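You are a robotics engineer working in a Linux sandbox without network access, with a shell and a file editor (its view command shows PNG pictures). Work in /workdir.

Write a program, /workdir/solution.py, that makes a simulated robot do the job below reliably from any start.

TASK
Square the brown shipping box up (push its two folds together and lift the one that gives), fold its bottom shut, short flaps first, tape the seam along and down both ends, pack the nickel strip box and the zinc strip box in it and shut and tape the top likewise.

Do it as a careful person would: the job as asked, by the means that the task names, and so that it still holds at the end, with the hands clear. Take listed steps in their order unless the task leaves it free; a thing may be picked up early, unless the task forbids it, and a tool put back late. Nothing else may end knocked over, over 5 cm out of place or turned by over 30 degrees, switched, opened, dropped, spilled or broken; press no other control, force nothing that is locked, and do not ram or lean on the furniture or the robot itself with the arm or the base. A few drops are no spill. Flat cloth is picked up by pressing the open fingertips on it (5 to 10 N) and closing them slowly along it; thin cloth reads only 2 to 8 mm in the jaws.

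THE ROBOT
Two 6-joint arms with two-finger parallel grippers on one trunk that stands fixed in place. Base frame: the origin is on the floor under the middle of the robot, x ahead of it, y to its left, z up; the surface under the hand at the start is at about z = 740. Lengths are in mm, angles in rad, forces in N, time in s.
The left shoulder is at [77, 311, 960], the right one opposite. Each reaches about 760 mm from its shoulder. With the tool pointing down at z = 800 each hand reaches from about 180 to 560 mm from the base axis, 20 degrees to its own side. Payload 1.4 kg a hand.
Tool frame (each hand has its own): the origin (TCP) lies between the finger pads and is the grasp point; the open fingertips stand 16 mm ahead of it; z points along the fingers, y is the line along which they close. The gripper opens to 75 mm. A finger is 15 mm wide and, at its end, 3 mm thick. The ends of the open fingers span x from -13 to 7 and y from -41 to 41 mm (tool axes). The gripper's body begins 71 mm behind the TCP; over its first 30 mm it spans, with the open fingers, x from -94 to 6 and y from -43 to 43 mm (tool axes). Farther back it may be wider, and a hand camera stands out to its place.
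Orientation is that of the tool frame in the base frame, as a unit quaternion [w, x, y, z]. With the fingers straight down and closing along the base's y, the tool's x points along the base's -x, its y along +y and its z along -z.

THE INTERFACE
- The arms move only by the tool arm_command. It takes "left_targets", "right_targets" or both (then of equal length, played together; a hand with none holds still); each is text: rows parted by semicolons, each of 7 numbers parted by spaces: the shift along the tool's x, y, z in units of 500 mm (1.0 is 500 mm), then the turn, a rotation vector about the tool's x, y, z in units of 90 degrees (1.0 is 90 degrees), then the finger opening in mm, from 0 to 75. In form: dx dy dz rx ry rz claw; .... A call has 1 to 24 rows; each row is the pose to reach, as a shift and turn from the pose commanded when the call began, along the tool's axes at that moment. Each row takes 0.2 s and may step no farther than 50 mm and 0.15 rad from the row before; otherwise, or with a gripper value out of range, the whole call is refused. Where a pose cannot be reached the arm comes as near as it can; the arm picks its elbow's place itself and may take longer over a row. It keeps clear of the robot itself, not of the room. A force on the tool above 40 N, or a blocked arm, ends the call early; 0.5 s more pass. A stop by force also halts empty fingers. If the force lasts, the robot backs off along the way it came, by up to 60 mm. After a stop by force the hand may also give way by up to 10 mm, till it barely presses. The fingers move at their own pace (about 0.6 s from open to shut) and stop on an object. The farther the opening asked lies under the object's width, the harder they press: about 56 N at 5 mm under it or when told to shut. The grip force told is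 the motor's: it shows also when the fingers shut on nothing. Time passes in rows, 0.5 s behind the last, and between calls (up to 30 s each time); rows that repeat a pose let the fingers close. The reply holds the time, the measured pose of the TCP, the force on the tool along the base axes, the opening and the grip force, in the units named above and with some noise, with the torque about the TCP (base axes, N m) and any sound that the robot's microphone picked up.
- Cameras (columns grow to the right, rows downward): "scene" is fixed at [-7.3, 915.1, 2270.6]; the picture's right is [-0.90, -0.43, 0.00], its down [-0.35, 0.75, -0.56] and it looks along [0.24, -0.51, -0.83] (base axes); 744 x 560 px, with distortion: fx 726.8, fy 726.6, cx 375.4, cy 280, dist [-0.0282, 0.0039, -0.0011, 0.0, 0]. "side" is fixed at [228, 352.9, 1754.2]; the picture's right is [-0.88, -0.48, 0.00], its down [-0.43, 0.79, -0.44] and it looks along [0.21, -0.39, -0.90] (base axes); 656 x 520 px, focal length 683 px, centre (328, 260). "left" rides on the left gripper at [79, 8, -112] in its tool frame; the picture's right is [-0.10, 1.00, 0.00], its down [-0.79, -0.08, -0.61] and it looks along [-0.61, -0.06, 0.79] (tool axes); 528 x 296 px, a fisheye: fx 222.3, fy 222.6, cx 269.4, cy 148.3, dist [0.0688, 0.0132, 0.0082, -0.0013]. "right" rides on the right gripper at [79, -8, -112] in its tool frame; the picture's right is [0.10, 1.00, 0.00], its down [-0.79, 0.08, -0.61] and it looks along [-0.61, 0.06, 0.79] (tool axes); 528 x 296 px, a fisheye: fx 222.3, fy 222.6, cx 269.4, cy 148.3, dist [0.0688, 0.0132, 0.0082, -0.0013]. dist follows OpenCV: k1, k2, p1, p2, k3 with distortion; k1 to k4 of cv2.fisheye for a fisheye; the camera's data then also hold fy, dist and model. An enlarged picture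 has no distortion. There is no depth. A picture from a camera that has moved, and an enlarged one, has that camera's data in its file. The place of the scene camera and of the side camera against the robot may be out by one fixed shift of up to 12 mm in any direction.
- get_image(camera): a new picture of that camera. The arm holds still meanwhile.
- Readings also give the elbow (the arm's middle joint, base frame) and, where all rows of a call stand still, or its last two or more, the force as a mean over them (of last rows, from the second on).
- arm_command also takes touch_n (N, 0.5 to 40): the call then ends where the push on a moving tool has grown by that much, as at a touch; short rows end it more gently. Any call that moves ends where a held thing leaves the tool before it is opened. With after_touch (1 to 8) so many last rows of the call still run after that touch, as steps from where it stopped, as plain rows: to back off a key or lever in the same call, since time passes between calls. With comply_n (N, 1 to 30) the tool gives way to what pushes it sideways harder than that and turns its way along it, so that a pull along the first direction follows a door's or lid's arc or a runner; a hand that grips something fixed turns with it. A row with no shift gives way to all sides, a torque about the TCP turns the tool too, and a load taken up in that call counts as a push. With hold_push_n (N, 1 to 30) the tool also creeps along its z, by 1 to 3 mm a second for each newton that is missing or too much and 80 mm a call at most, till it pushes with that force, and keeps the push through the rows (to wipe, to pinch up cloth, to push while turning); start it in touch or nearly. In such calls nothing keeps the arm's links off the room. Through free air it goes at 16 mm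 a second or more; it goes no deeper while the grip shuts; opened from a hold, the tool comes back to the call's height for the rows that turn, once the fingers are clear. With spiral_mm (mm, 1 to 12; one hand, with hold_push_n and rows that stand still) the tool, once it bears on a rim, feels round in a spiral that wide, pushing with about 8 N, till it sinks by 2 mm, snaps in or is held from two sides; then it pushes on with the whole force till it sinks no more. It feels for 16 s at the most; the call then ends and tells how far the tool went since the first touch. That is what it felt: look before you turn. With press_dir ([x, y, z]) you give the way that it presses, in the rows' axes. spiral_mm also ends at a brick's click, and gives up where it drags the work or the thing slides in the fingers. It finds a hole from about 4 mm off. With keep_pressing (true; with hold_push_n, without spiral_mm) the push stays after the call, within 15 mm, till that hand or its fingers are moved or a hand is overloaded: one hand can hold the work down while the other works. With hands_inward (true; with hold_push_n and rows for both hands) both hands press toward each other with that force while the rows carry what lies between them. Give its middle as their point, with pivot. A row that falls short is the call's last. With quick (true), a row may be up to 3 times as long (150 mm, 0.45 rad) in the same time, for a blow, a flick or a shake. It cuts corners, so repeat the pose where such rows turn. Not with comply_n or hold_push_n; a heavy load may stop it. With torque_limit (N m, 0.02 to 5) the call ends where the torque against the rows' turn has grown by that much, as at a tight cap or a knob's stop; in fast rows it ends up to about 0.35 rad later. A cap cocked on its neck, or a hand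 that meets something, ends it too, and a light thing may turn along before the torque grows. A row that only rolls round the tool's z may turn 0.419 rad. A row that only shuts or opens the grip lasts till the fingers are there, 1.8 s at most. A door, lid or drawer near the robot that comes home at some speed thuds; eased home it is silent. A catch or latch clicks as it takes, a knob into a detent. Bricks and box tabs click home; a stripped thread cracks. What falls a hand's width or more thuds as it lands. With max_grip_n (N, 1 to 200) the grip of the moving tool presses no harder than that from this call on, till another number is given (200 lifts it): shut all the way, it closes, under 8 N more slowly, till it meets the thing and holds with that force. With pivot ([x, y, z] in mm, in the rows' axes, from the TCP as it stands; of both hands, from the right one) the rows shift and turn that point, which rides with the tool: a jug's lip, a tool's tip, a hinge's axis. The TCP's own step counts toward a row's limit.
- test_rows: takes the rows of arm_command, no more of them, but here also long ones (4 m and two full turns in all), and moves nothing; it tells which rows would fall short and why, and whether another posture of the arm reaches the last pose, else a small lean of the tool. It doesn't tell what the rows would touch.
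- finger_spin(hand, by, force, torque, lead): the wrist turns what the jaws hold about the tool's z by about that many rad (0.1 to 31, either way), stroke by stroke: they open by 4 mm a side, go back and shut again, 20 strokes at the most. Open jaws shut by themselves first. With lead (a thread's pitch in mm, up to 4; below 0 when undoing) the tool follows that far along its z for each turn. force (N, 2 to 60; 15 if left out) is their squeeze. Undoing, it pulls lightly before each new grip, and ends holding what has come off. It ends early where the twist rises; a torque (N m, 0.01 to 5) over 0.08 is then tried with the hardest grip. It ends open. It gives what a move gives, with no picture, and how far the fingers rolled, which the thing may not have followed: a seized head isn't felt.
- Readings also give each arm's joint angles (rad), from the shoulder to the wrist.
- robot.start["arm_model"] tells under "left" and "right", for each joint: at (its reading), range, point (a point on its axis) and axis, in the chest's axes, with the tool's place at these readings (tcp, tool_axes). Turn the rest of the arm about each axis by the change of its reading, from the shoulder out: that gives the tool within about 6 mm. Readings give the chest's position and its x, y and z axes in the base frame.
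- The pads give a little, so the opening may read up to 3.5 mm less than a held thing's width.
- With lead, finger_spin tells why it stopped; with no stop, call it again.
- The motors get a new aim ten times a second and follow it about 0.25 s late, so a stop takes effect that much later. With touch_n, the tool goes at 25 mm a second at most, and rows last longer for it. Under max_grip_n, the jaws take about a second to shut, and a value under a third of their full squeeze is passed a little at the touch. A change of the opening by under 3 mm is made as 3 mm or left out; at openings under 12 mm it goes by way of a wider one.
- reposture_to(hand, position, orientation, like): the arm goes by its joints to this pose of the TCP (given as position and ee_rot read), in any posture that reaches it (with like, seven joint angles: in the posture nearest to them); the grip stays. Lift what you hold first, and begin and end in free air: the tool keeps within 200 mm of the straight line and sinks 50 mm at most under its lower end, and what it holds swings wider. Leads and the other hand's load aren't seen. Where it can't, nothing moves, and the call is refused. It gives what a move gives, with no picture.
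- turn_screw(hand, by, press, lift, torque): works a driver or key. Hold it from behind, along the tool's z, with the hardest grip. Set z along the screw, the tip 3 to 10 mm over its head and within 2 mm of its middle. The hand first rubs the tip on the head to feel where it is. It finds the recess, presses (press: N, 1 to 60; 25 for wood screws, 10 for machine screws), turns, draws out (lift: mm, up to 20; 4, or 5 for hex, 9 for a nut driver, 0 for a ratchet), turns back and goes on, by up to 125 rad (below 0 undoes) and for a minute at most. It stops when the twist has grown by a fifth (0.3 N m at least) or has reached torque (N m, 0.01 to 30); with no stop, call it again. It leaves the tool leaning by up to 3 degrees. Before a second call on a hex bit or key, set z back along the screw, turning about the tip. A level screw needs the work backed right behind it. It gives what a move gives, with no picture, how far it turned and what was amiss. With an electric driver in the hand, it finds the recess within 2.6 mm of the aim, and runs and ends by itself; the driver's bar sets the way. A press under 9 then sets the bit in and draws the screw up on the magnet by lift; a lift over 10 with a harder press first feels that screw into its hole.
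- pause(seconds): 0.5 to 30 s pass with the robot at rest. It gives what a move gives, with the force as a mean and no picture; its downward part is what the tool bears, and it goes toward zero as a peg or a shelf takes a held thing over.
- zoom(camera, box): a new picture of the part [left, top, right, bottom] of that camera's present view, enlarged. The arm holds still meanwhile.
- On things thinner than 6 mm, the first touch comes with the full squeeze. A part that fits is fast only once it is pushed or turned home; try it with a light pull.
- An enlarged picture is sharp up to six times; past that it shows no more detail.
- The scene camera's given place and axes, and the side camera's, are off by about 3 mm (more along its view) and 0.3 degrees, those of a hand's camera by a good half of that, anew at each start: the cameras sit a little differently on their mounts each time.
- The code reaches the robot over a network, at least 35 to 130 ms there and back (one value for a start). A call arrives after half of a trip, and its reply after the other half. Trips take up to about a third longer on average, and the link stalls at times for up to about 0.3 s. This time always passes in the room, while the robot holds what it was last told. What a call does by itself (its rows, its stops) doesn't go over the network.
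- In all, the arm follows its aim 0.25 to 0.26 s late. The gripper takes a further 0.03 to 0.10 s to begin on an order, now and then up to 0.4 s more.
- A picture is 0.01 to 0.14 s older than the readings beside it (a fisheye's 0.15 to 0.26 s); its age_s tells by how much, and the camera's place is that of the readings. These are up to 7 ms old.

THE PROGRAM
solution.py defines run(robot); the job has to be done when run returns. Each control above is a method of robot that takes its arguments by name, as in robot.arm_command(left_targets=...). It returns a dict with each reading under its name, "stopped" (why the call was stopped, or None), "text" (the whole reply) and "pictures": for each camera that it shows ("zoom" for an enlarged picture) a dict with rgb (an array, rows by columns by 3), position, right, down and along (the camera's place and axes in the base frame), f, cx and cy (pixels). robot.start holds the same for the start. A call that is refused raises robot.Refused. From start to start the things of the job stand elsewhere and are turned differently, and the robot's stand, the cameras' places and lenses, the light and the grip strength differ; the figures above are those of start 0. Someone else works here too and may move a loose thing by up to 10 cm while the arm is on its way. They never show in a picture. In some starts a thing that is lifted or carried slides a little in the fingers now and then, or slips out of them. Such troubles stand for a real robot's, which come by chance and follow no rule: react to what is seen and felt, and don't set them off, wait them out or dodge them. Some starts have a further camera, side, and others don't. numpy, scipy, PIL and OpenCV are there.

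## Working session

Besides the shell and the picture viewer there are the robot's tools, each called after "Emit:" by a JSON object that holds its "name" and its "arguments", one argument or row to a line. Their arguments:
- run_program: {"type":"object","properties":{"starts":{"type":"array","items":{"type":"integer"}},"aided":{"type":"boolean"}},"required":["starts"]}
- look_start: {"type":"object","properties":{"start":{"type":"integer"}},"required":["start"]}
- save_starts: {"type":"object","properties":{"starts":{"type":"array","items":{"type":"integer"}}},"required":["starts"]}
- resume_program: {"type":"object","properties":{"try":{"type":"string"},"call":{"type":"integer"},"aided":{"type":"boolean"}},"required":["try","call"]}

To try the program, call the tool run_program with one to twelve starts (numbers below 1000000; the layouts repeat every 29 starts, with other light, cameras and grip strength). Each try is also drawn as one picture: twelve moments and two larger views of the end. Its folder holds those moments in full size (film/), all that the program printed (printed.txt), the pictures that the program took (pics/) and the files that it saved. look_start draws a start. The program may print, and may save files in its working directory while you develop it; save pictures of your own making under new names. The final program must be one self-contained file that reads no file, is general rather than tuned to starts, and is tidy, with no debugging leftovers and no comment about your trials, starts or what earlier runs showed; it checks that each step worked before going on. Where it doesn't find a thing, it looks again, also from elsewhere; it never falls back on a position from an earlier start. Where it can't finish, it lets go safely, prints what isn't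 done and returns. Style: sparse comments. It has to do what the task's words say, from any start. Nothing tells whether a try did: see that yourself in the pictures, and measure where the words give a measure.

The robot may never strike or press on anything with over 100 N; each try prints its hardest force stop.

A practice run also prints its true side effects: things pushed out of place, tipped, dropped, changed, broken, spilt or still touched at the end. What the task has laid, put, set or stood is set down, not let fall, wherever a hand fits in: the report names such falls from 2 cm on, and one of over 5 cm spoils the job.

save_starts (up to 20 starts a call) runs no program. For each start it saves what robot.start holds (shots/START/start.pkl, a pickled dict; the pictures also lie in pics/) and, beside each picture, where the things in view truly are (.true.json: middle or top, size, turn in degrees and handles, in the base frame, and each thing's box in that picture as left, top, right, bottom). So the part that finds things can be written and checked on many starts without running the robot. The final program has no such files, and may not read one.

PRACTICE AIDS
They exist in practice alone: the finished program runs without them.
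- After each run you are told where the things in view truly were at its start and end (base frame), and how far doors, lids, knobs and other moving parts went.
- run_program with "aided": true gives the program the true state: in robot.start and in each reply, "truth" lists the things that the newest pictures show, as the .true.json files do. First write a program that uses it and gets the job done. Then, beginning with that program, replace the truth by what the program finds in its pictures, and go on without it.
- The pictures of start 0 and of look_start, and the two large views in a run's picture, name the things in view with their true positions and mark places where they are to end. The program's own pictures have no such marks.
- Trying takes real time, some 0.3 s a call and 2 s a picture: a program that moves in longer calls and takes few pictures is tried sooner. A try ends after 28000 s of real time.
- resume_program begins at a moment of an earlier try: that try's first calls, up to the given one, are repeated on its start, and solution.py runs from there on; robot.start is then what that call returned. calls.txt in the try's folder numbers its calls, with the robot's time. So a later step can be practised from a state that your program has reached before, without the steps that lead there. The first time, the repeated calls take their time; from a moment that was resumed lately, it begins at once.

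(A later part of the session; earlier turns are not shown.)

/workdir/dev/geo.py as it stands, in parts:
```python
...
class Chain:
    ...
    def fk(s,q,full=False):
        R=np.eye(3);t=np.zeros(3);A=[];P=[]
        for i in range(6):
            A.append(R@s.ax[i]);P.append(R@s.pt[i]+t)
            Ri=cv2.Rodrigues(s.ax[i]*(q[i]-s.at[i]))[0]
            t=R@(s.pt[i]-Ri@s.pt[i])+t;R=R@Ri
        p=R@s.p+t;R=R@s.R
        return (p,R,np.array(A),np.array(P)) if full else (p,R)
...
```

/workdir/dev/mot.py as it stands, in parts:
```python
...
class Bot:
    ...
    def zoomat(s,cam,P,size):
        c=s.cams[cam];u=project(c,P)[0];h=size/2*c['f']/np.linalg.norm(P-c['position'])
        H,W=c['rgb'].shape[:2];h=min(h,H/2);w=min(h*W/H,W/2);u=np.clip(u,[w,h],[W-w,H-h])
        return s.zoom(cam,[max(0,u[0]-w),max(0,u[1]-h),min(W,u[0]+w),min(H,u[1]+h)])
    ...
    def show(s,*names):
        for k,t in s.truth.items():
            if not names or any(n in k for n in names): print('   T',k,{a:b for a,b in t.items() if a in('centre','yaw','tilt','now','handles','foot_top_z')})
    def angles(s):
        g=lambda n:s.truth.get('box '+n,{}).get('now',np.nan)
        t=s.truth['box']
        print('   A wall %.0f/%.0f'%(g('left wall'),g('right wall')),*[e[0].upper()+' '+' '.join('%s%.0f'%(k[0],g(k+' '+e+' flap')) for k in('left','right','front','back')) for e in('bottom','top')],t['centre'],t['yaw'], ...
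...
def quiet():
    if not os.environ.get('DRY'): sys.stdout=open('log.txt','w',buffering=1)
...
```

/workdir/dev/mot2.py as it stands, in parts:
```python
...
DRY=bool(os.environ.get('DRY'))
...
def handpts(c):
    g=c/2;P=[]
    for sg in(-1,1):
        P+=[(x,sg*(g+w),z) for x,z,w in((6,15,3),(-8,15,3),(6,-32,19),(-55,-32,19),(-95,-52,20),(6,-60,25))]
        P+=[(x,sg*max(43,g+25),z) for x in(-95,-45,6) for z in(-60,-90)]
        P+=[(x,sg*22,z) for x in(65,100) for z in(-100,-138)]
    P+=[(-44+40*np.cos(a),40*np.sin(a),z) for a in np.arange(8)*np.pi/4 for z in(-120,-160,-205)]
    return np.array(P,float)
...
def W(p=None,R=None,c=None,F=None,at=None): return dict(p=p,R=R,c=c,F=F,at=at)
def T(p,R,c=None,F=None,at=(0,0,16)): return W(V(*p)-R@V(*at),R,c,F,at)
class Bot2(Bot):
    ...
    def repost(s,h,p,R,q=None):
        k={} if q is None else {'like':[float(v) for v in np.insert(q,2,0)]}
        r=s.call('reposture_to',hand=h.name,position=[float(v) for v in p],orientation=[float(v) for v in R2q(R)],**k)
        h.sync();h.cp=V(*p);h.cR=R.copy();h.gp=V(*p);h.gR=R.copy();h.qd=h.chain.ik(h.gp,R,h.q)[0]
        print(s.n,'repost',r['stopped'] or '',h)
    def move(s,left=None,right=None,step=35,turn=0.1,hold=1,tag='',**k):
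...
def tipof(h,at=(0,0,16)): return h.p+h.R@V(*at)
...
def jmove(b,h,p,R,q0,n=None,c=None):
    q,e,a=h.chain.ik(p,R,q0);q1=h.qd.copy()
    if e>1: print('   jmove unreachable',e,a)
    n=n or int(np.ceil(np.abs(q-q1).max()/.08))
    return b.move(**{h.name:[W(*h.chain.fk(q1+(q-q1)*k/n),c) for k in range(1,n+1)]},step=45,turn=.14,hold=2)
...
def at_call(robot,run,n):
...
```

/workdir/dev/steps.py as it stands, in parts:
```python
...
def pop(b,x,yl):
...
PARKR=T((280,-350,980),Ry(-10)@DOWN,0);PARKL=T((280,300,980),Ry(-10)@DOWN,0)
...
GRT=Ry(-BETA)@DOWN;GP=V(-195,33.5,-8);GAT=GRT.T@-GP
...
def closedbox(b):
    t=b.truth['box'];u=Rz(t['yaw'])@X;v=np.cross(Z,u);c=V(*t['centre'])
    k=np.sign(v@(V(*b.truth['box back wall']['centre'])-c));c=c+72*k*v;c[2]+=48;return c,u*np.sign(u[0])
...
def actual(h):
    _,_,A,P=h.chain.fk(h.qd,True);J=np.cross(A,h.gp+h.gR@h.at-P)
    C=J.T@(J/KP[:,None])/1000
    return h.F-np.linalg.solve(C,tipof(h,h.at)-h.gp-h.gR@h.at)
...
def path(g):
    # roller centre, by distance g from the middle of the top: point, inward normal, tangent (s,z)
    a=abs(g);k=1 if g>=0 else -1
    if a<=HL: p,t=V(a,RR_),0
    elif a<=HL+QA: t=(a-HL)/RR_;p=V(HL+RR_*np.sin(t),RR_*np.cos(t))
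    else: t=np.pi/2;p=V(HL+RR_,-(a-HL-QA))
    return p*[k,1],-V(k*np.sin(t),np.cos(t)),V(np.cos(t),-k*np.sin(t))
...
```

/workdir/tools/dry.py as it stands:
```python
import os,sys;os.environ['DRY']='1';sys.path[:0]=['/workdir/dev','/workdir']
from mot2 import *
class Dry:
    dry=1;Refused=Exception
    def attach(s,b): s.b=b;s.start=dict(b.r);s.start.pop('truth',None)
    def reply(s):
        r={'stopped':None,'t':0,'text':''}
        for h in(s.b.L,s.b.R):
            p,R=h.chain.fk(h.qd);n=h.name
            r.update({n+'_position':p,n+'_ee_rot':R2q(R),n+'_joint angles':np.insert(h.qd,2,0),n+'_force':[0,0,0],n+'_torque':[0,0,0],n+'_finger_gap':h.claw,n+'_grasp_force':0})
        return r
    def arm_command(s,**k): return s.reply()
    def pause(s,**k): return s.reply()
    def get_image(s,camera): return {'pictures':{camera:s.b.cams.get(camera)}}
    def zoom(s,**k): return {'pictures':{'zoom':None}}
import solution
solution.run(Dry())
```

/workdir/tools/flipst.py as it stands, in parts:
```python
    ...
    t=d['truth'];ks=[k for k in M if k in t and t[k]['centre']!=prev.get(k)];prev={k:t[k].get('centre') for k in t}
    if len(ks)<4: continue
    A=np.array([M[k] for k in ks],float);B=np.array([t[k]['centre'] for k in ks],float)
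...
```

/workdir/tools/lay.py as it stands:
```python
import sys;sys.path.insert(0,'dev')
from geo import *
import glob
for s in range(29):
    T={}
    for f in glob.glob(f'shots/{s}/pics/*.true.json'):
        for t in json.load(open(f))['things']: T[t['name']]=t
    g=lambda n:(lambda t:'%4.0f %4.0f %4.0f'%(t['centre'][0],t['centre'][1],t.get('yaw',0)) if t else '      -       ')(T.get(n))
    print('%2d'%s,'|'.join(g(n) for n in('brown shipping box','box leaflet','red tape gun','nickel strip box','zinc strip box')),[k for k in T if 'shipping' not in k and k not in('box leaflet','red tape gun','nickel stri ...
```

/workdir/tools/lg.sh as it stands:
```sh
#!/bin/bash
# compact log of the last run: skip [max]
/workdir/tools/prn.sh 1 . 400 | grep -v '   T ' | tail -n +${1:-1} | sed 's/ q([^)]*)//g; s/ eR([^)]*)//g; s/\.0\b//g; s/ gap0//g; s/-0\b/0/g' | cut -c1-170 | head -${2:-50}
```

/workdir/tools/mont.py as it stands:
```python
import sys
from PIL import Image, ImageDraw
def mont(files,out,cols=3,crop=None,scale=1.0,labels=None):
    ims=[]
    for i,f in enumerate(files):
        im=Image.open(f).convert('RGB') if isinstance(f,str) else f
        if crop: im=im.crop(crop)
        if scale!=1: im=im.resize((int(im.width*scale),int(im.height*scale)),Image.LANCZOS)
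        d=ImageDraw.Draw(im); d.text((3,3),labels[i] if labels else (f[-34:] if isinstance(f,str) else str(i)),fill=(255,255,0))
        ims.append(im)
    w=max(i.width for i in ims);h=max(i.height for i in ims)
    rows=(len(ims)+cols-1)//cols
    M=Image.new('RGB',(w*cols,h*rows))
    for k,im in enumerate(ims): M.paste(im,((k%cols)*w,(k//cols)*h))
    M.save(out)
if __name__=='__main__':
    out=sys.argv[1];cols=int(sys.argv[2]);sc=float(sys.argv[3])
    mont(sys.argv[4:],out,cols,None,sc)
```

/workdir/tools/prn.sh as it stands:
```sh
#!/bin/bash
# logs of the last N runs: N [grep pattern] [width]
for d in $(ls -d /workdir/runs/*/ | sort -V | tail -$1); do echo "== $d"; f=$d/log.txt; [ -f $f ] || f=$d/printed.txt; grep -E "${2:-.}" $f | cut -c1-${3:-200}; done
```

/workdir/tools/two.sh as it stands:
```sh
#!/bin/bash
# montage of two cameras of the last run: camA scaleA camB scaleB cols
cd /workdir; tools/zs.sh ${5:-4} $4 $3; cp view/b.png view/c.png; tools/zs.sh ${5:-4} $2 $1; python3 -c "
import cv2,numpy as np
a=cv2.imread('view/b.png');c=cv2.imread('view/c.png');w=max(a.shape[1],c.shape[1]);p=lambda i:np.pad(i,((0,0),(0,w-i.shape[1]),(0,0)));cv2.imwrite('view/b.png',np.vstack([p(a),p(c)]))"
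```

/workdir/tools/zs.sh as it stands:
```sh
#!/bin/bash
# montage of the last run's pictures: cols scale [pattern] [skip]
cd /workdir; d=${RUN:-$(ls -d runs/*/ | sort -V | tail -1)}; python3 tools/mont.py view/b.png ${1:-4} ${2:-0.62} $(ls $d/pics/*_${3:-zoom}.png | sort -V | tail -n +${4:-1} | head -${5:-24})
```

```bash
cd /workdir; cat >> dev/steps.py <<'E'
def rollover(b,c,u,c1,look,F=9,s=72,d=66,lean=45):
    L,R=b.L,b.R;yaw=np.degrees(np.arctan2(u[1],u[0]));hw=[73,73];bias=np.zeros((2,3))
    def pose(m,yw,out=0,f=F):
        Q=Rz(yw);v=Q@Y
        return [T(m+k*(hw[i]+out)*v+bias[i],Q@Rx(-k*lean)@Ry(-10)@DOWN,0,-k*f*v,(0,-k*2.5,15)) for i,k in enumerate((1,-1))]
    def go(seq,**k):
        P=[pose(*s) for s in seq];return b.move(left=[p[0] for p in P],right=[p[1] for p in P],**k)
    span=lambda:np.linalg.norm(tipof(L,L.at)-tipof(R,R.at))
    m0=c-d*Z-s*u
    go([(m0+110*Z,yaw,50,0),(m0,yaw,30,0),(m0,yaw,6,0)],step=20)
    go([(m0,yaw,-5,0),(m0,yaw,-5,F)],step=4,hold=2)
    v=np.cross(Z,u);hw[:]=(tipof(L,L.at)-m0)@v,(m0-tipof(R,R.at))@v;s0=span();print('hw',hw,s0);look()
    r=np.hypot(102+s,d)
    K=[(m0[0],m0[1],m0[2],yaw),(m0[0]+15,m0[1],900,yaw),(m0[0]+30,m0[1],955,yaw),(290,c1[1],955,0),(300,c1[1],740+r-4,0)]
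    K+=[(300+r*np.sin(D(a))*k,c1[1],736+r*np.cos(D(a)),0) for a,k in((20,1),(40,1),(55,.97))]+[(c1[0]+s,c1[1],740+d-2,0)]
    K=np.array(K);b.verbose=False
    for i in range(len(K)-1):
        o=[];n=int(np.ceil(np.linalg.norm(K[i+1,:3]-K[i,:3])/18))
        for j in range(1,n+1):
            k=K[i]+(K[i+1]-K[i])*j/n
            go([(k[:3],k[3])],step=8,turn=.07,hold=0)
            e=np.array([tipof(h,h.at)-h.gp-h.gR@h.at for h in(L,R)])+bias
            v=Rz(k[3])@Y;e-=np.outer(e@v,v);e-=e.mean(0)
            bias[:]=np.clip(bias-.6*e,-25,25)
            o.append('%s %.0f %.0f;'%(ii(2*e[0,[0,2]]),span()-s0,(actual(R)-actual(L))@v/2))
        print(b.n,ii(k),*o);look()
        if span()<s0-15: return False
    b.verbose=True
    go([(k[:3],0,0,0),(k[:3],0,25,0)],step=5);go([(k[:3]+150*Z,0,60,0)]);look()
    return True
E
cat > solution.py <<'E'
import sys;sys.path.insert(0,'/workdir/dev')
from steps import *
def run(robot):
    quiet();b=at_call(robot,60,336);L,R=b.L,b.R
    c,u=closedbox(b)
    def look():
        if DRY: return
        b.pic('scene');b.zoomat('scene',V(390,-70,850),520)
    rollover(b,c,u,V(380,-60),look);b.pic('side');b.show('gun');b.angles()
E
python3 tools/dry.py | grep -E '!|rror|unre'; sed -i "s/'L',loc(tipof(L,L.at+\[0,38,0\])),loc(tipof(L,L.at-\[0,38,0\])),'R',loc(tipof(R,R.at)),.*/'L',loc(tipof(L,L.at)),'R',loc(tipof(R,R.at)),ii(c))/; s/if len(ks)<4: continue/if len(ks)<4 or (len(sys.argv)>2 and d['n']%int(sys.argv[2])): continue/" tools/flipst.py
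```

```text
(no output)
```

Emit:
{"name": "resume_program", "arguments": {
  "try": "060_start26",
  "call": 336,
  "aided": true
}}

```text
start 26: the program ran to its end; ended at 526 s after 56 calls; force stops 0; side effects: none; picture: runs/062_start26/film.png
truly, at the start (base frame, mm): brown shipping box middle [350.0, -105.0, 742.0], turned -90.0 degrees; nickel strip box middle [361.0, 136.0, 758.0], turned 115.0 degrees; brown shipping box inside top [310.0, -105.0, 813.0], turned -90.0 degrees; zinc strip box middle [473.0, 180.0, 758.0], turned 133.0 degrees; brown shipping box left bottom flap middle [273.0, -75.0, 748.0], turned to 0.0 degrees (shut 90.0, open 0.0); brown shipping box front bottom flap middle [269.0, -105.0, 742.0], turned to 0.0 degrees (shut 90.0, open 0.0); brown shipping box left wall middle [350.0, -75.0, 748.0], turned to 2.0 degrees (shut 90.0, open 0.0); brown shipping box back bottom flap middle [269.0, -245.0, 751.0], turned to 0.0 degrees (shut 90.0, open 0.0); brown shipping box back wall middle [350.0, -245.0, 751.0], turned to 178.0 degrees (shut 90.0, open 0.0); brown shipping box left top flap middle [427.0, -75.0, 748.0], turned to 0.0 degrees (shut 90.0, open 0.0); brown shipping box front top flap middle [431.0, -105.0, 742.0], turned to 0.0 degrees (shut 90.0, open 0.0); brown shipping box right bottom flap middle [273.0, -275.0, 744.0], turned to -0.0 degrees (shut 90.0, open 0.0); brown shipping box right wall middle [350.0, -275.0, 744.0], turned to 2.0 degrees (shut 90.0, open 0.0); brown shipping box back top flap middle [431.0, -245.0, 751.0], turned to 0.0 degrees (shut 90.0, open 0.0); brown shipping box right top flap middle [428.0, -275.0, 744.0], turned to -0.0 degrees (shut 90.0, open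 0.0); red tape gun middle [389.0, -488.0, 769.0], turned 5.0 degrees
truly, at the end (base frame, mm): brown shipping box middle [462.0, 11.0, 844.0], turned 90.0 degrees; nickel strip box middle [246.0, 212.0, 758.0], turned 180.0 degrees; brown shipping box inside top [502.0, -60.0, 845.0], turned 90.0 degrees; zinc strip box middle [519.0, 223.0, 758.0], turned 179.0 degrees; brown shipping box right wall middle [462.0, -59.0, 945.0], turned to 90.8 degrees (shut 90.0, open 0.0); brown shipping box back wall middle [462.0, -132.0, 844.0], turned to 89.2 degrees (shut 90.0, open 0.0); brown shipping box front top flap middle [381.0, 12.0, 844.0], turned to 0.4 degrees (shut 90.0, open 0.0); brown shipping box right top flap middle [385.0, -58.0, 945.0], turned to -0.0 degrees (shut 90.0, open 0.0); brown shipping box right bottom flap middle [504.0, -59.0, 910.0], turned to 89.6 degrees (shut 90.0, open 0.0); brown shipping box back top flap middle [380.0, -131.0, 843.0], turned to 1.0 degrees (shut 90.0, open 0.0); brown shipping box front bottom flap middle [508.0, -24.0, 844.0], turned to 89.1 degrees (shut 90.0, open 0.0); brown shipping box back bottom flap middle [508.0, -97.0, 843.0], turned to 89.5 degrees (shut 90.0, open 0.0); brown shipping box left wall middle [462.0, -62.0, 742.0], turned to 90.8 degrees (shut 90.0, open 0.0); brown shipping box left top flap middle [385.0, -61.0, 743.0], turned to 1.3 degrees (shut 90.0, open 0.0); box leaflet middle [714.0, -135.0, 873.0], turned -90.0 degrees; red tape gun middle [405.0, -496.0, 769.0], turned 5.0 degrees
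truly, parts that move: brown shipping box left bottom flap turns from 90 (shut) to 0 (open) degrees: 0 at the start, 0 to 89.7 on the way, 89.6 at the end; brown shipping box front bottom flap turns from 90 (shut) to 0 (open) degrees: 0 at the start, 0 to 89.2 on the way, 89.1 at the end; brown shipping box left wall turns from 90 (shut) to 0 (open) degrees: 2 at the start, 2 to 90.8 on the way, 90.8 at the end; brown shipping box back bottom flap turns from 90 (shut) to 0 (open) degrees: 0 at the start, 0 to 89.8 on the way, 89.5 at the end; brown shipping box back wall turns from 90 (shut) to 0 (open) degrees: 178 at the start, 89.2 to 178 on the way, 89.2 at the end; brown shipping box left top flap turns from 90 (shut) to 0 (open) degrees: 0 at the start, 0 to 1.3 on the way, 1.3 at the end; brown shipping box front top flap turns from 90 (shut) to 0 (open) degrees: 0 at the start, 0 to 0.8 on the way, 0.4 at the end; brown shipping box right bottom flap turns from 90 (shut) to 0 (open) degrees: -0 at the start, -0 to 89.7 on the way, 89.6 at the end
```

```bash
cd /workdir; tools/lg.sh 4 90 | grep -v '  !'; python3 tools/flipst.py 62 2; tools/zs.sh 4 0.5
```

```text
hw [np.float64(66.77534923826148), np.float64(67.8174950028583)] 134.7298552099418
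345 (348,-137,900,-2) (-4,-11) -2 7; (-3,-8) -1 7; (-1,-5) 0 7; (4,-1) 0 7;
351 (363,-137,955,-2) (3,0) 0 7; (-2,-1) 0 7; (-2,-3) 0 7; (1,-1) 0 7;
359 (290,-60,955,0) (4,2) 0 8; (-2,0) 0 8; (-2,-1) 0 8; (0,1) -1 8; (1,3) 0 8; (0,2) -1 8;
363 (300,-60,922,0) (0,8) 0 9; (2,7) 0 11;
369 (364,-60,911,0) (4,5) -1 11; (-5,2) 0 11; (-4,-1) 0 12; (2,-3) 0 12;
375 (420,-60,879,0) (12,6) -1 11; (0,-2) -1 12; (-6,2) 0 12; (-9,-6) 0 12;
380 (448,-60,843,0) (-6,1) -1 11; (0,-2) -1 11; (14,12) -1 11;
385 (452,-60,804,0) (8,-3) -1 11; (6,6) -1 12; (0,-2) -1 11;
388  l p(444,45,806) e(-2,1,-4) f(3,-1,-2) r p(454,-164,818) e(0,1,2) f(-6,2,1)  
389  l p(446,80,960) e(1,1,0) f(0,0,-2) r p(455,-201,964) e(2,-1,-1) f(1,0,-2)  
   A wall 91/91 B l90 r90 f89 b90 T l1 r0 f0 b1 [462, 11, 844] 90 89
338 res3 turn -0 axis (2,0) L (-74,77,-64) R (-77,-78,-68) (405,-140,904)
342 res3 turn 1 axis (-1,-6) L (-74,61,-64) R (-76,-72,-68) (414,-125,914)
344 res3 turn 12 axis (1,-4) L (-76,63,-63) R (-76,-71,-67) (431,-131,925)
346 res2 turn 19 axis (4,-2) L (-79,63,-63) R (-76,-72,-66) (441,-138,930)
348 res3 turn 26 axis (5,-2) L (-81,64,-63) R (-77,-71,-66) (450,-140,932)
350 res3 turn 39 axis (4,-3) L (-85,64,-65) R (-77,-71,-65) (463,-139,933)
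352 res1 turn 52 axis (6,-4) L (-89,64,-67) R (-77,-71,-65) (465,-145,923)
354 res3 turn 59 axis (8,-2) L (-89,64,-69) R (-77,-70,-64) (448,-134,913)
356 res3 turn 103 axis (6,-6) L (-94,63,-81) R (-83,-70,-64) (373,-110,848)
358 res3 turn 98 axis (7,-4) L (-93,64,-79) R (-84,-69,-64) (356,-82,855)
360 res1 turn 98 axis (5,-4) L (-94,64,-79) R (-84,-69,-64) (344,-68,855)
362 res3 turn 97 axis (6,-1) L (-92,65,-79) R (-83,-68,-63) (350,-66,843)
366 res3 turn 90 axis (6,-1) L (-83,66,-73) R (-76,-68,-63) (379,-66,843)
368 res3 turn 90 axis (2,-1) L (-76,66,-71) R (-76,-68,-63) (411,-63,844)
372 res3 turn 90 axis (7,-1) L (-70,67,-68) R (-63,-67,-64) (439,-67,844)
374 res4 turn 90 axis (-1,-0) L (-55,67,-64) R (-52,-67,-61) (467,-60,843)
378 res3 turn 90 axis (-2,-1) L (-33,67,-59) R (-30,-67,-58) (485,-60,844)
380 res4 turn 90 axis (5,-1) L (-17,67,-55) R (-4,-66,-56) (504,-67,844)
386 res3 turn 90 axis (1,-1) L (30,67,-56) R (29,-67,-53) (509,-61,844)
388 res4 turn 90 axis (0,-1) L (45,93,-64) R (35,-91,-53) (510,-61,844)
```

View /workdir/view/b.png

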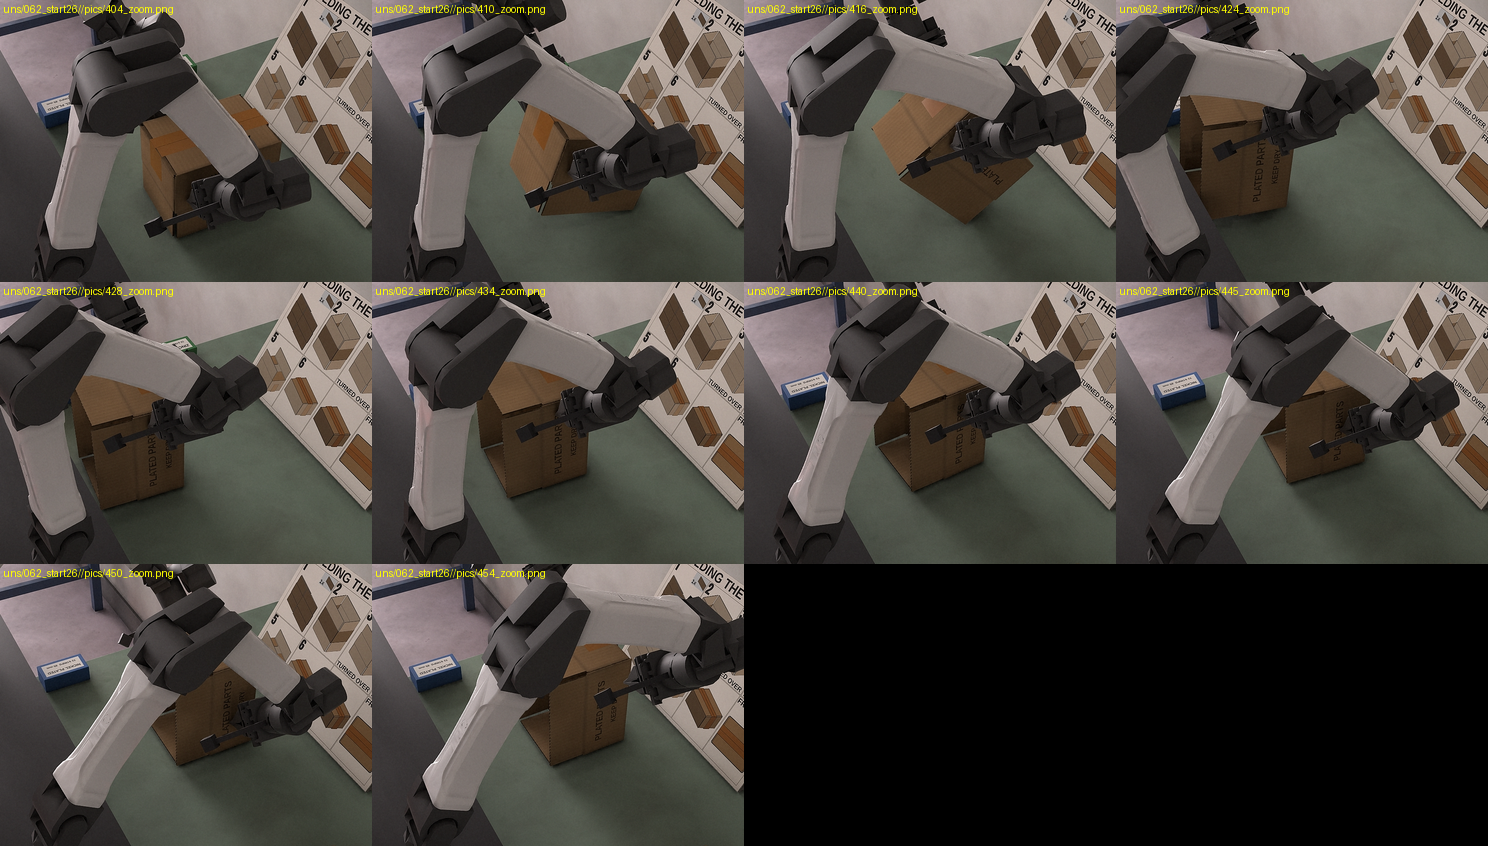

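```bash
cd /workdir; tail -1 runs/062_start26/calls.txt; cat >> dev/steps.py <<'E'
def sidestand(b,c,yaw,c1,yaw1,look):
    # c: middle of the closed end of the box that lies on its end wall
    R=b.R;gp=V(-124,72,50);gR=aim(X*np.cos(D(5))-Z*np.sin(D(5)),-Z)
    corners=np.array([(x,0,z) for x in(0,-164) for z in(-102,102)],float);mid=V(-70,0,0)
    def pose(m,yw,a,lift,back=0,gap=None):
        B=Rz(yw)@Ry(a);o=V(m[0],m[1],0)-B@mid;o[2]=740+lift-(corners@B.T)[:,2].min()
        return W(o+B@(gp-back*X),B@gR,gap)
    m0=c+Rz(yaw)@mid;w=pose(m0,yaw,0,45,75,60)
    jmove(b,R,w['p'],w['R'],D(V(60,20,130,-30,30,50)),c=60)
    b.move(right=[pose(m0,yaw,0,0,75),pose(m0,yaw,0,0)],step=15,hold=2);look();b.move(right=W(c=0),hold=4)
    b.move(right=[pose(m0,yaw,0,15)]+[pose(m0+(c1-m0)*a/90,yaw+(yaw1-yaw)*max(0,a-30)/60,a,20) for a in range(15,91,15)],step=15);look()
    b.move(right=pose(c1,yaw1,90,-1),step=6,hold=2);look()
    b.move(right=W(c=40),hold=3);b.move(right=W(R.gp+70*Z,Ry(-12)@R.gR));look()
def upright(b):
    b.pic('side');b.pic('scene');b.angles();t=b.truth['box'];v=Rz(t['yaw'])@Y;u=Rz(t['yaw'])@X;c=V(*t['centre'])
    k=np.sign(v@(V(*b.truth['box back wall']['centre'])-c));c=c+72*k*v;c[2]=835;print('   box',c,u);return c,u*np.sign(u@V(1,1,0))
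def pack(b,name,c,u,k):
    L=b.L;t=b.truth[name];P=V(*t['centre'])+4*Z;yaw=(t['yaw']+90)%180-90
    pit=float(np.clip((np.hypot(P[0]-60,P[1]-300)-420)/3,0,30));G=Ry(-pit)@DOWN
    b.move(left=[W(P+120*Z,Rz(yaw)@G,75),W(P)],step=20,hold=2);b.move(left=W(c=0),hold=4);L.mass=.1
    b.move(left=W(V(P[0]-10,P[1],950),Rz(yaw)@Ry(-max(pit,12))@DOWN),step=20,hold=2);print(L.f)
    Q=V(c[0],c[1],768)+u*k*33;y1=np.degrees(np.arctan2(u[1],u[0]))-90
    b.move(left=[W(V(Q[0],Q[1],950),Rz(y1)@Ry(-max(pit,12))@DOWN)],hold=2);b.pic('left')
    b.move(left=[W(V(Q[0],Q[1],900),Rz(y1)@G),W(Q)],step=12,hold=2);L.mass=0;b.move(left=W(c=64),hold=3);b.pic('left');b.move(left=W(V(Q[0],Q[1],950),Rz(y1)@Ry(-max(pit,12))@DOWN),step=15)
E
cat > solution.py <<'E'
import sys;sys.path.insert(0,'/workdir/dev')
from steps import *
def run(robot):
    quiet();b=at_call(robot,62,392);L,R=b.L,b.R
    def look():
        if DRY: return
        b.pic('scene');b.zoomat('scene',V(390,-40,850),520);b.angles()
    b.move(left=PARKL,right=PARKR)
    sidestand(b,V(510,-61,0),0,V(345,0,0),90,look);b.move(right=PARKR)
    c,u=upright(b) if not DRY else (V(345,0,835),Y)
    pack(b,'nickel strip box',c,u,-1);look();pack(b,'zinc strip box',c,u,1);b.move(left=PARKL);look();b.pic('side');b.zoomat('side',c,300);b.show('strip')
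E
python3 tools/dry.py | grep -E '!|rror|unre'
```

```text
392 525.9 s get_image
  ! 394 CLEARANCE right x1 -5 (311,11,937) (5,106)
  ! 396 CLEARANCE right x3 -5 (311,11,922) (5,91)
  ! 404 CLEARANCE left x3 14 (246,212,782) (-14,74)
  ! 405 CLEARANCE left x1 14 (246,212,762) (-14,54)
  ! 406 CLEARANCE left x2 17 (245,212,781) (-17,73)
```

```bash
cd /workdir; sed -i 's/pit=float(np.clip((np.hypot(P\[0\]-60,P\[1\]-300)-420)\/3,0,30));G=/pit=float(np.clip((np.hypot(P[0]-60,P[1]-300)-420)\/3,0,30)) if P[0]>280 else -14;G=/; s/w=pose(m0,yaw,0,45,75,60)/w=pose(m0,yaw,0,25,62,60)/; s/b.move(right=\[pose(m0,yaw,0,0,75),pose(m0,yaw,0,0)\]/b.move(right=[pose(m0,yaw,0,0,62),pose(m0,yaw,0,0)]/; s/b.move(left=W(V(P\[0\]-10,P\[1\],950),Rz(yaw)@Ry(-max(pit,12))@DOWN),step=20,hold=2)/b.move(left=[W(P+60*Z),W(V(P[0]-10,P[1],950),Rz(yaw)@Ry(-max(pit,12))@DOWN)],step=20,hold=2)/' dev/steps.py; python3 tools/dry.py | grep -E '!|rror|unre'
```

```text
  ! 409 CLIPPED left x6 1 (345,-33,864) (42,64,38,89,80,40)
  ! 409 UNREACHABLE left x4 7 (345,-33,900) 0.05 (42,57,43,88,80,42)
```

```bash
cd /workdir; sed -i 's/b.move(left=\[W(V(Q\[0\],Q\[1\],900),Rz(y1)@G),W(Q)\]/b.move(left=[W(V(Q[0],Q[1],850),Rz(y1)@Ry(-max(pit,0))@DOWN),W(Q)]/' dev/steps.py; python3 tools/dry.py | grep -E '!|rror|unre'
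```

```text
(no output)
```

Emit:
{"name": "resume_program", "arguments": {
  "try": "062_start26",
  "call": 392,
  "aided": true
}}

```text
start 26: the program ran to its end; ended at 599 s after 46 calls; force stops 1, the hardest at 40 N; side effects: none; picture: runs/063_start26/film.png
truly, at the start (base frame, mm): brown shipping box middle [350.0, -105.0, 742.0], turned -90.0 degrees; nickel strip box middle [361.0, 136.0, 758.0], turned 115.0 degrees; brown shipping box inside top [310.0, -105.0, 813.0], turned -90.0 degrees; zinc strip box middle [473.0, 180.0, 758.0], turned 133.0 degrees; brown shipping box left bottom flap middle [273.0, -75.0, 748.0], turned to 0.0 degrees (shut 90.0, open 0.0); brown shipping box front bottom flap middle [269.0, -105.0, 742.0], turned to 0.0 degrees (shut 90.0, open 0.0); brown shipping box left wall middle [350.0, -75.0, 748.0], turned to 2.0 degrees (shut 90.0, open 0.0); brown shipping box back bottom flap middle [269.0, -245.0, 751.0], turned to 0.0 degrees (shut 90.0, open 0.0); brown shipping box back wall middle [350.0, -245.0, 751.0], turned to 178.0 degrees (shut 90.0, open 0.0); brown shipping box left top flap middle [427.0, -75.0, 748.0], turned to 0.0 degrees (shut 90.0, open 0.0); brown shipping box front top flap middle [431.0, -105.0, 742.0], turned to 0.0 degrees (shut 90.0, open 0.0); brown shipping box right bottom flap middle [273.0, -275.0, 744.0], turned to -0.0 degrees (shut 90.0, open 0.0); brown shipping box right wall middle [350.0, -275.0, 744.0], turned to 2.0 degrees (shut 90.0, open 0.0); brown shipping box back top flap middle [431.0, -245.0, 751.0], turned to 0.0 degrees (shut 90.0, open 0.0); brown shipping box right top flap middle [428.0, -275.0, 744.0], turned to -0.0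 degrees (shut 90.0, open 0.0); red tape gun middle [389.0, -488.0, 769.0], turned 5.0 degrees
truly, at the end (base frame, mm): brown shipping box middle [624.0, 43.0, 844.0], turned 37.0 degrees; nickel strip box middle [471.0, 135.0, 766.0], turned 138.0 degrees; brown shipping box inside top [590.0, -32.0, 845.0], turned 37.0 degrees; zinc strip box middle [506.0, 191.0, 758.0], turned 138.0 degrees; red tape gun middle [405.0, -496.0, 769.0], turned 5.0 degrees; brown shipping box right top flap middle [523.0, 61.0, 932.0], turned to 21.9 degrees (shut 90.0, open 0.0); brown shipping box back top flap middle [461.0, 23.0, 843.0], turned to 1.0 degrees (shut 90.0, open 0.0); brown shipping box front top flap middle [578.0, 109.0, 844.0], turned to -4.4 degrees (shut 90.0, open 0.0); brown shipping box back wall middle [509.0, -43.0, 844.0], turned to 89.2 degrees (shut 90.0, open 0.0); brown shipping box right wall middle [567.0, 1.0, 945.0], turned to 90.8 degrees (shut 90.0, open 0.0); brown shipping box left top flap middle [519.0, 61.0, 742.0], turned to 0.4 degrees (shut 90.0, open 0.0); brown shipping box back bottom flap middle [565.0, -59.0, 843.0], turned to 89.4 degrees (shut 90.0, open 0.0)
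truly, parts that move: brown shipping box left bottom flap turns from 90 (shut) to 0 (open) degrees: 0 at the start, 0 to 89.7 on the way, 89.6 at the end; brown shipping box front bottom flap turns from 90 (shut) to 0 (open) degrees: 0 at the start, 0 to 89.2 on the way, 89.1 at the end; brown shipping box left wall turns from 90 (shut) to 0 (open) degrees: 2 at the start, 2 to 90.8 on the way, 90.8 at the end; brown shipping box back bottom flap turns from 90 (shut) to 0 (open) degrees: 0 at the start, 0 to 89.8 on the way, 89.4 at the end; brown shipping box back wall turns from 90 (shut) to 0 (open) degrees: 178 at the start, 89.2 to 178 on the way, 89.2 at the end; brown shipping box left top flap turns from 90 (shut) to 0 (open) degrees: 0 at the start, 0 to 1.4 on the way, 0.4 at the end; brown shipping box front top flap turns from 90 (shut) to 0 (open) degrees: 0 at the start, -7.3 to 0.8 on the way, -4.4 at the end; brown shipping box right bottom flap turns from 90 (shut) to 0 (open) degrees: -0 at the start, -0 to 89.7 on the way, 89.6 at the end
```

```bash
cd /workdir; tools/lg.sh 1 90 | grep -v '  !'; tools/prn.sh 1 . 400 | grep '  T '; tools/two.sh zoom 0.5 left 0.7 4
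```

```text
== /workdir/runs/063_start26/
393  l p(278,299,996) e(1,-1,0) f(2,-1,1) r p(279,-350,994) e(1,0,-1) f(4,0,2)  
395  r p(323,9,914) e(-1,-2,-3) f(0,1,2) gap60  
396  r p(387,12,895) e(1,1,3) f(-2,-3,2) gap60  
   A wall 91/91 B l90 r90 f89 b89 T l1 r0 f0 b1 [543, 118, 844] 49 89
399  r p(388,13,894) e(2,2,2) f(-2,-3,2)  
401  r p(273,50,885) e(0,0,1) f(-3,-4,-1)  
   A wall 91/91 B l90 r90 f89 b89 T l1 r0 f0 b1 [543, 118, 844] 49 89
404  r p(272,50,865) e(-1,0,2) f(0,0,2)  
   A wall 91/91 B l90 r90 f89 b89 T l1 r0 f0 b1 [543, 118, 844] 49 89
407  r p(272,48,861) e(-1,-2,-2) f(-1,-3,1) gap40  
408  r p(273,50,932) e(0,0,-1) f(-1,-2,-3) gap40  
   A wall 91/91 B l90 r90 f89 b89 T l1 r0 f0 b1 [543, 118, 844] 49 89
411  r p(278,-350,994) e(0,0,-1) f(-3,1,-3)  
   A wall 91/91 B l90 r90 f89 b89 T l1 r0 f0 b1 [543, 118, 844] 49 89
   box [488.66 165.24 835.  ] [0.66 0.75 0.  ]
414  l p(232,205,763) e(-14,-7,1) f(1,-1,10) gap75  
415  l p(234,206,762) e(-12,-6,0) f(0,-1,5) gap36  
416  l p(235,212,947) e(-1,0,-3) f(0,0,-7) gap36  
[ 0.5   0.47 -6.67]
417  l p(464,141,944) e(-3,0,-6) f(-5,2,-6) gap36  
419  l p(459,139,818) e(-8,-2,50) f(-2,1,-2) gap36 stopped in row 14 (left hand): the force on the tool passed its limit at 40 N (the readings are from after the stop); t
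420  l p(456,140,820) e(-4,1,2) f(-6,3,0) gap64  {'the left forearm leant on something, up to 10 N': ''}
422  l p(468,140,946) e(1,0,-4) f(0,0,-2) gap64  
   A wall 91/91 B l90 r90 f89 b89 T l1 r22 f-4 b1 [613, 25, 844] 30 89
425  l p(513,225,761) e(-6,2,-1) f(0,0,2) gap75  
426  l p(513,225,761) e(-6,2,-1) f(-1,0,3) gap52  
427  l p(505,224,932) e(-4,1,-18) f(1,0,-6) gap52  
[ 0.82 0.11 -6.29]
428  l p(508,190,942) e(-2,0,-8) f(-7,2,-7) gap52  
430  l p(501,192,763) e(-9,1,-5) f(0,0,-1) gap52  
431  l p(503,191,763) e(-7,1,-5) f(2,0,1) gap64  
433  l p(512,189,951) e(2,-1,1) f(-6,1,-1) gap64  
434  l p(275,298,998) e(-2,-2,2) f(2,-1,1)  
   A wall 91/91 B l90 r90 f89 b89 T l0 r22 f-4 b1 [624, 43, 844] 37 89
   T nickel strip box {'centre': [471.0, 135.0, 766.0], 'yaw': 138.0, 'tilt': 90, 'foot_top_z': [740.0, 792.0]}
   T zinc strip box {'centre': [506.0, 191.0, 758.0], 'yaw': 138.0, 'tilt': 0, 'foot_top_z': [740.0, 776.0]}
```

View /workdir/view/b.png

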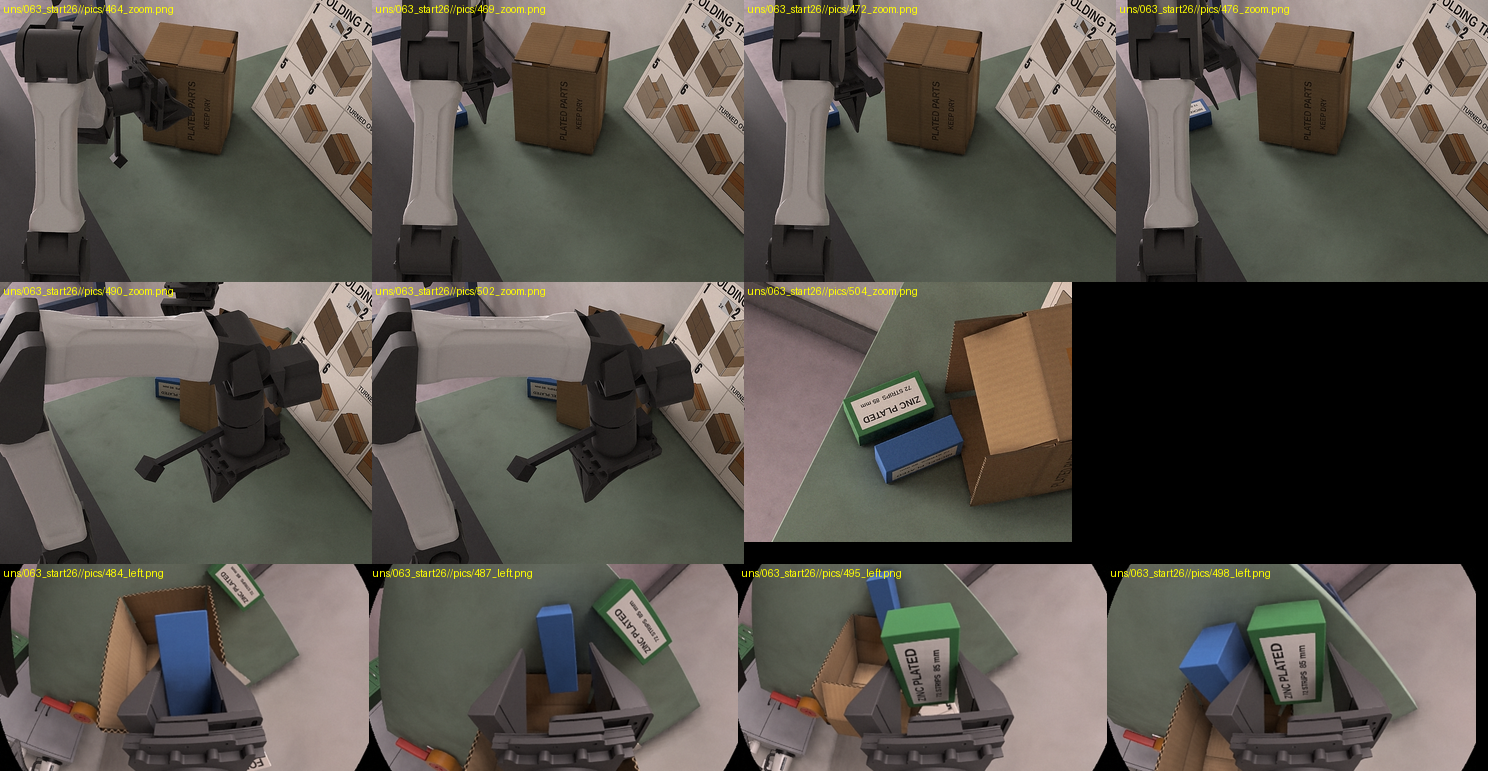

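```bash
cd /workdir; python3 tools/lay.py 2>/dev/null | head -32; cat > solution.py <<'E'
import sys;sys.path.insert(0,'/workdir/dev')
from steps import *
def sample(h,rng,k,n,gun):
    out=[];q=h.q.copy()
    while len(out)<n:
        q=D(V(rng.uniform(-45,45)-10*k,rng.uniform(-25,50),rng.uniform(60,150),rng.uniform(-70,80),rng.uniform(15,165),rng.uniform(-110,110)))
        p,R=h.chain.fk(q);P=np.r_[p+handpts(60)@R.T,[p+R@GAT] if gun else [p]]
        if P[:,2].min()>930 and p[2]<1150 and P[:,0].max()<560 and p[0]>220 and P[:,1].min()*k>60 and P[:,1].max()*k>60 and abs(p[1])<520: out.append(q)
    o=[out.pop()]
    while out: o.append(out.pop(int(np.argmin([np.abs(a-o[-1]).max() for a in out]))))
    return o
def run(robot):
    quiet();b=Bot2(robot);L,R=b.L,b.R;b.verbose=False;rng=np.random.default_rng(1);data=[]
    t=b.truth['zinc strip box'];P=V(*t['centre'])+4*Z;yaw=(t['yaw']+90)%180-90
    b.move(left=[W(P+120*Z,Rz(yaw)@Ry(-5)@DOWN,75),W(P)],step=12,hold=2);b.move(left=W(c=0),hold=4);b.move(left=W(P+150*Z));print(L)
    g=b.truth['red tape gun'];G=Rz(g['yaw']);P=V(*g['centre'])+G@(V(141.5,-50.5,0)+GP)
    b.move(right=[W(P-G@GRT[:,2]*90,G@GRT,75)]);b.move(right=W(P),step=8,hold=2);b.move(right=W(c=0),hold=4);b.move(right=W(P+220*Z),step=15);print(R)
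    b.move(right=W(V(300,-450,1050)))
    for h,k,n,name in((L,1,60,'zinc strip box'),(R,-1,45,'red tape gun')):
        for q in sample(h,rng,k,n,k<0):
            p,Q=h.chain.fk(q)
            try: b.repost(h,p,Q,q)
            except robot.Refused as e: print('refused');continue
            b.truth.pop(name,None);b.pic(h.name)
            if name in b.truth: data.append((h.name,h.q,h.p,h.R,h.gap,h.f,b.truth[name]))
        if k>0: b.repost(L,V(280,400,1000),Ry(-10)@DOWN)
    pickle.dump(data,open('cal.pkl','wb'))
E
```

```text
 0  479  -93  -98|      -       |      -       | 347  118  106| 541  119   28 []
 1  293   -8  -67|      -       | 375 -344    6| 236  174  -59| 372  180  -52 []
 2  377  -64  -62| 746  -85  -90| 519 -381    0| 370  113  147| 560  111  104 []
 3  379 -132   -3| 733  -82  -90| 496 -489   -3| 305   58 -115| 501   96   38 []
 4  284  -54  -93|      -       | 322 -404    9| 266  150 -128| 485  115    0 []
 5  412 -162  -74| 673 -155  -85|      -       | 318   72   49| 506   42   75 []
 6  519  -44 -117|      -       | 484 -377   -5| 376  110  -90| 595  261  125 []
 7  410 -128  -73|      -       | 561 -448    2| 425  120   -4| 568   70 -123 []
 8  300   -5  -90| 664  -35  -90|      -       | 273  173   99| 386  233  -80 []
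 9  442  -98  -95|      -       | 468 -417    7| 337  114   86| 448  142  105 []
10  452  -91 -106|      -       | 439 -438    5| 375  137 -178| 552  120  119 []
11  359 -221  -94|      -       | 463 -534    8| 367   61  -10| 499   -3   87 []
12  350   -5  -90| 714  -35  -90| 389 -388    5| 296  288 -137| 416  156 -145 []
13  400  -55  -90|      -       | 439 -438    5| 559  193  -63| 347  111   79 []
14  404 -153  -81|      -       | 492 -480   -4| 315   91 -105| 475  106   25 []
15  403 -123 -104| 681 -157 -105|      -       | 325  116  -85| 441  130   43 []
16  446 -260  -75| 743 -175  -92| 502 -562   -2| 320  -17  -84| 466   39  180 []
17  360  -87  -57|      -       |      -       | 386  150 -178| 522  220 -171 []
18  363  -41  -74|      -       | 402 -439    8| 290  216   47| 484  154   33 []
19  372  -94  -93| 625 -102  -82| 419 -429   10| 236  193  -93| 343   91  113 []
20  415 -125  -97|      -       | 447 -494   -4| 385   60  132| 522   92   55 []
21  369   16  -93|      -       | 473 -406    3| 352  198  -94| 549  197  -50 []
22  404 -117  -92|      -       | 557 -452   -7| 383  121  -70| 523   72  117 []
23  277 -104  -80| 716   -7  -91|      -       | 292  145 -126| 420   80 -166 []
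24  450 -155  -90|      -       |      -       | 372   90 -105| 591   84 -124 []
25  431  -79  -81| 759 -158  -95|      -       | 421  101  -37| 554   59  -63 []
26  350 -105  -90|      -       | 389 -488    5| 361  136  115| 473  180  133 []
27  354 -149  -67| 701  -61  -89| 476 -471    2| 527   87  -67| 340  127   61 []
28  373 -148  -31| 747 -213  -92| 451 -449    9| 282   12   85| 525   29 -172 []
```

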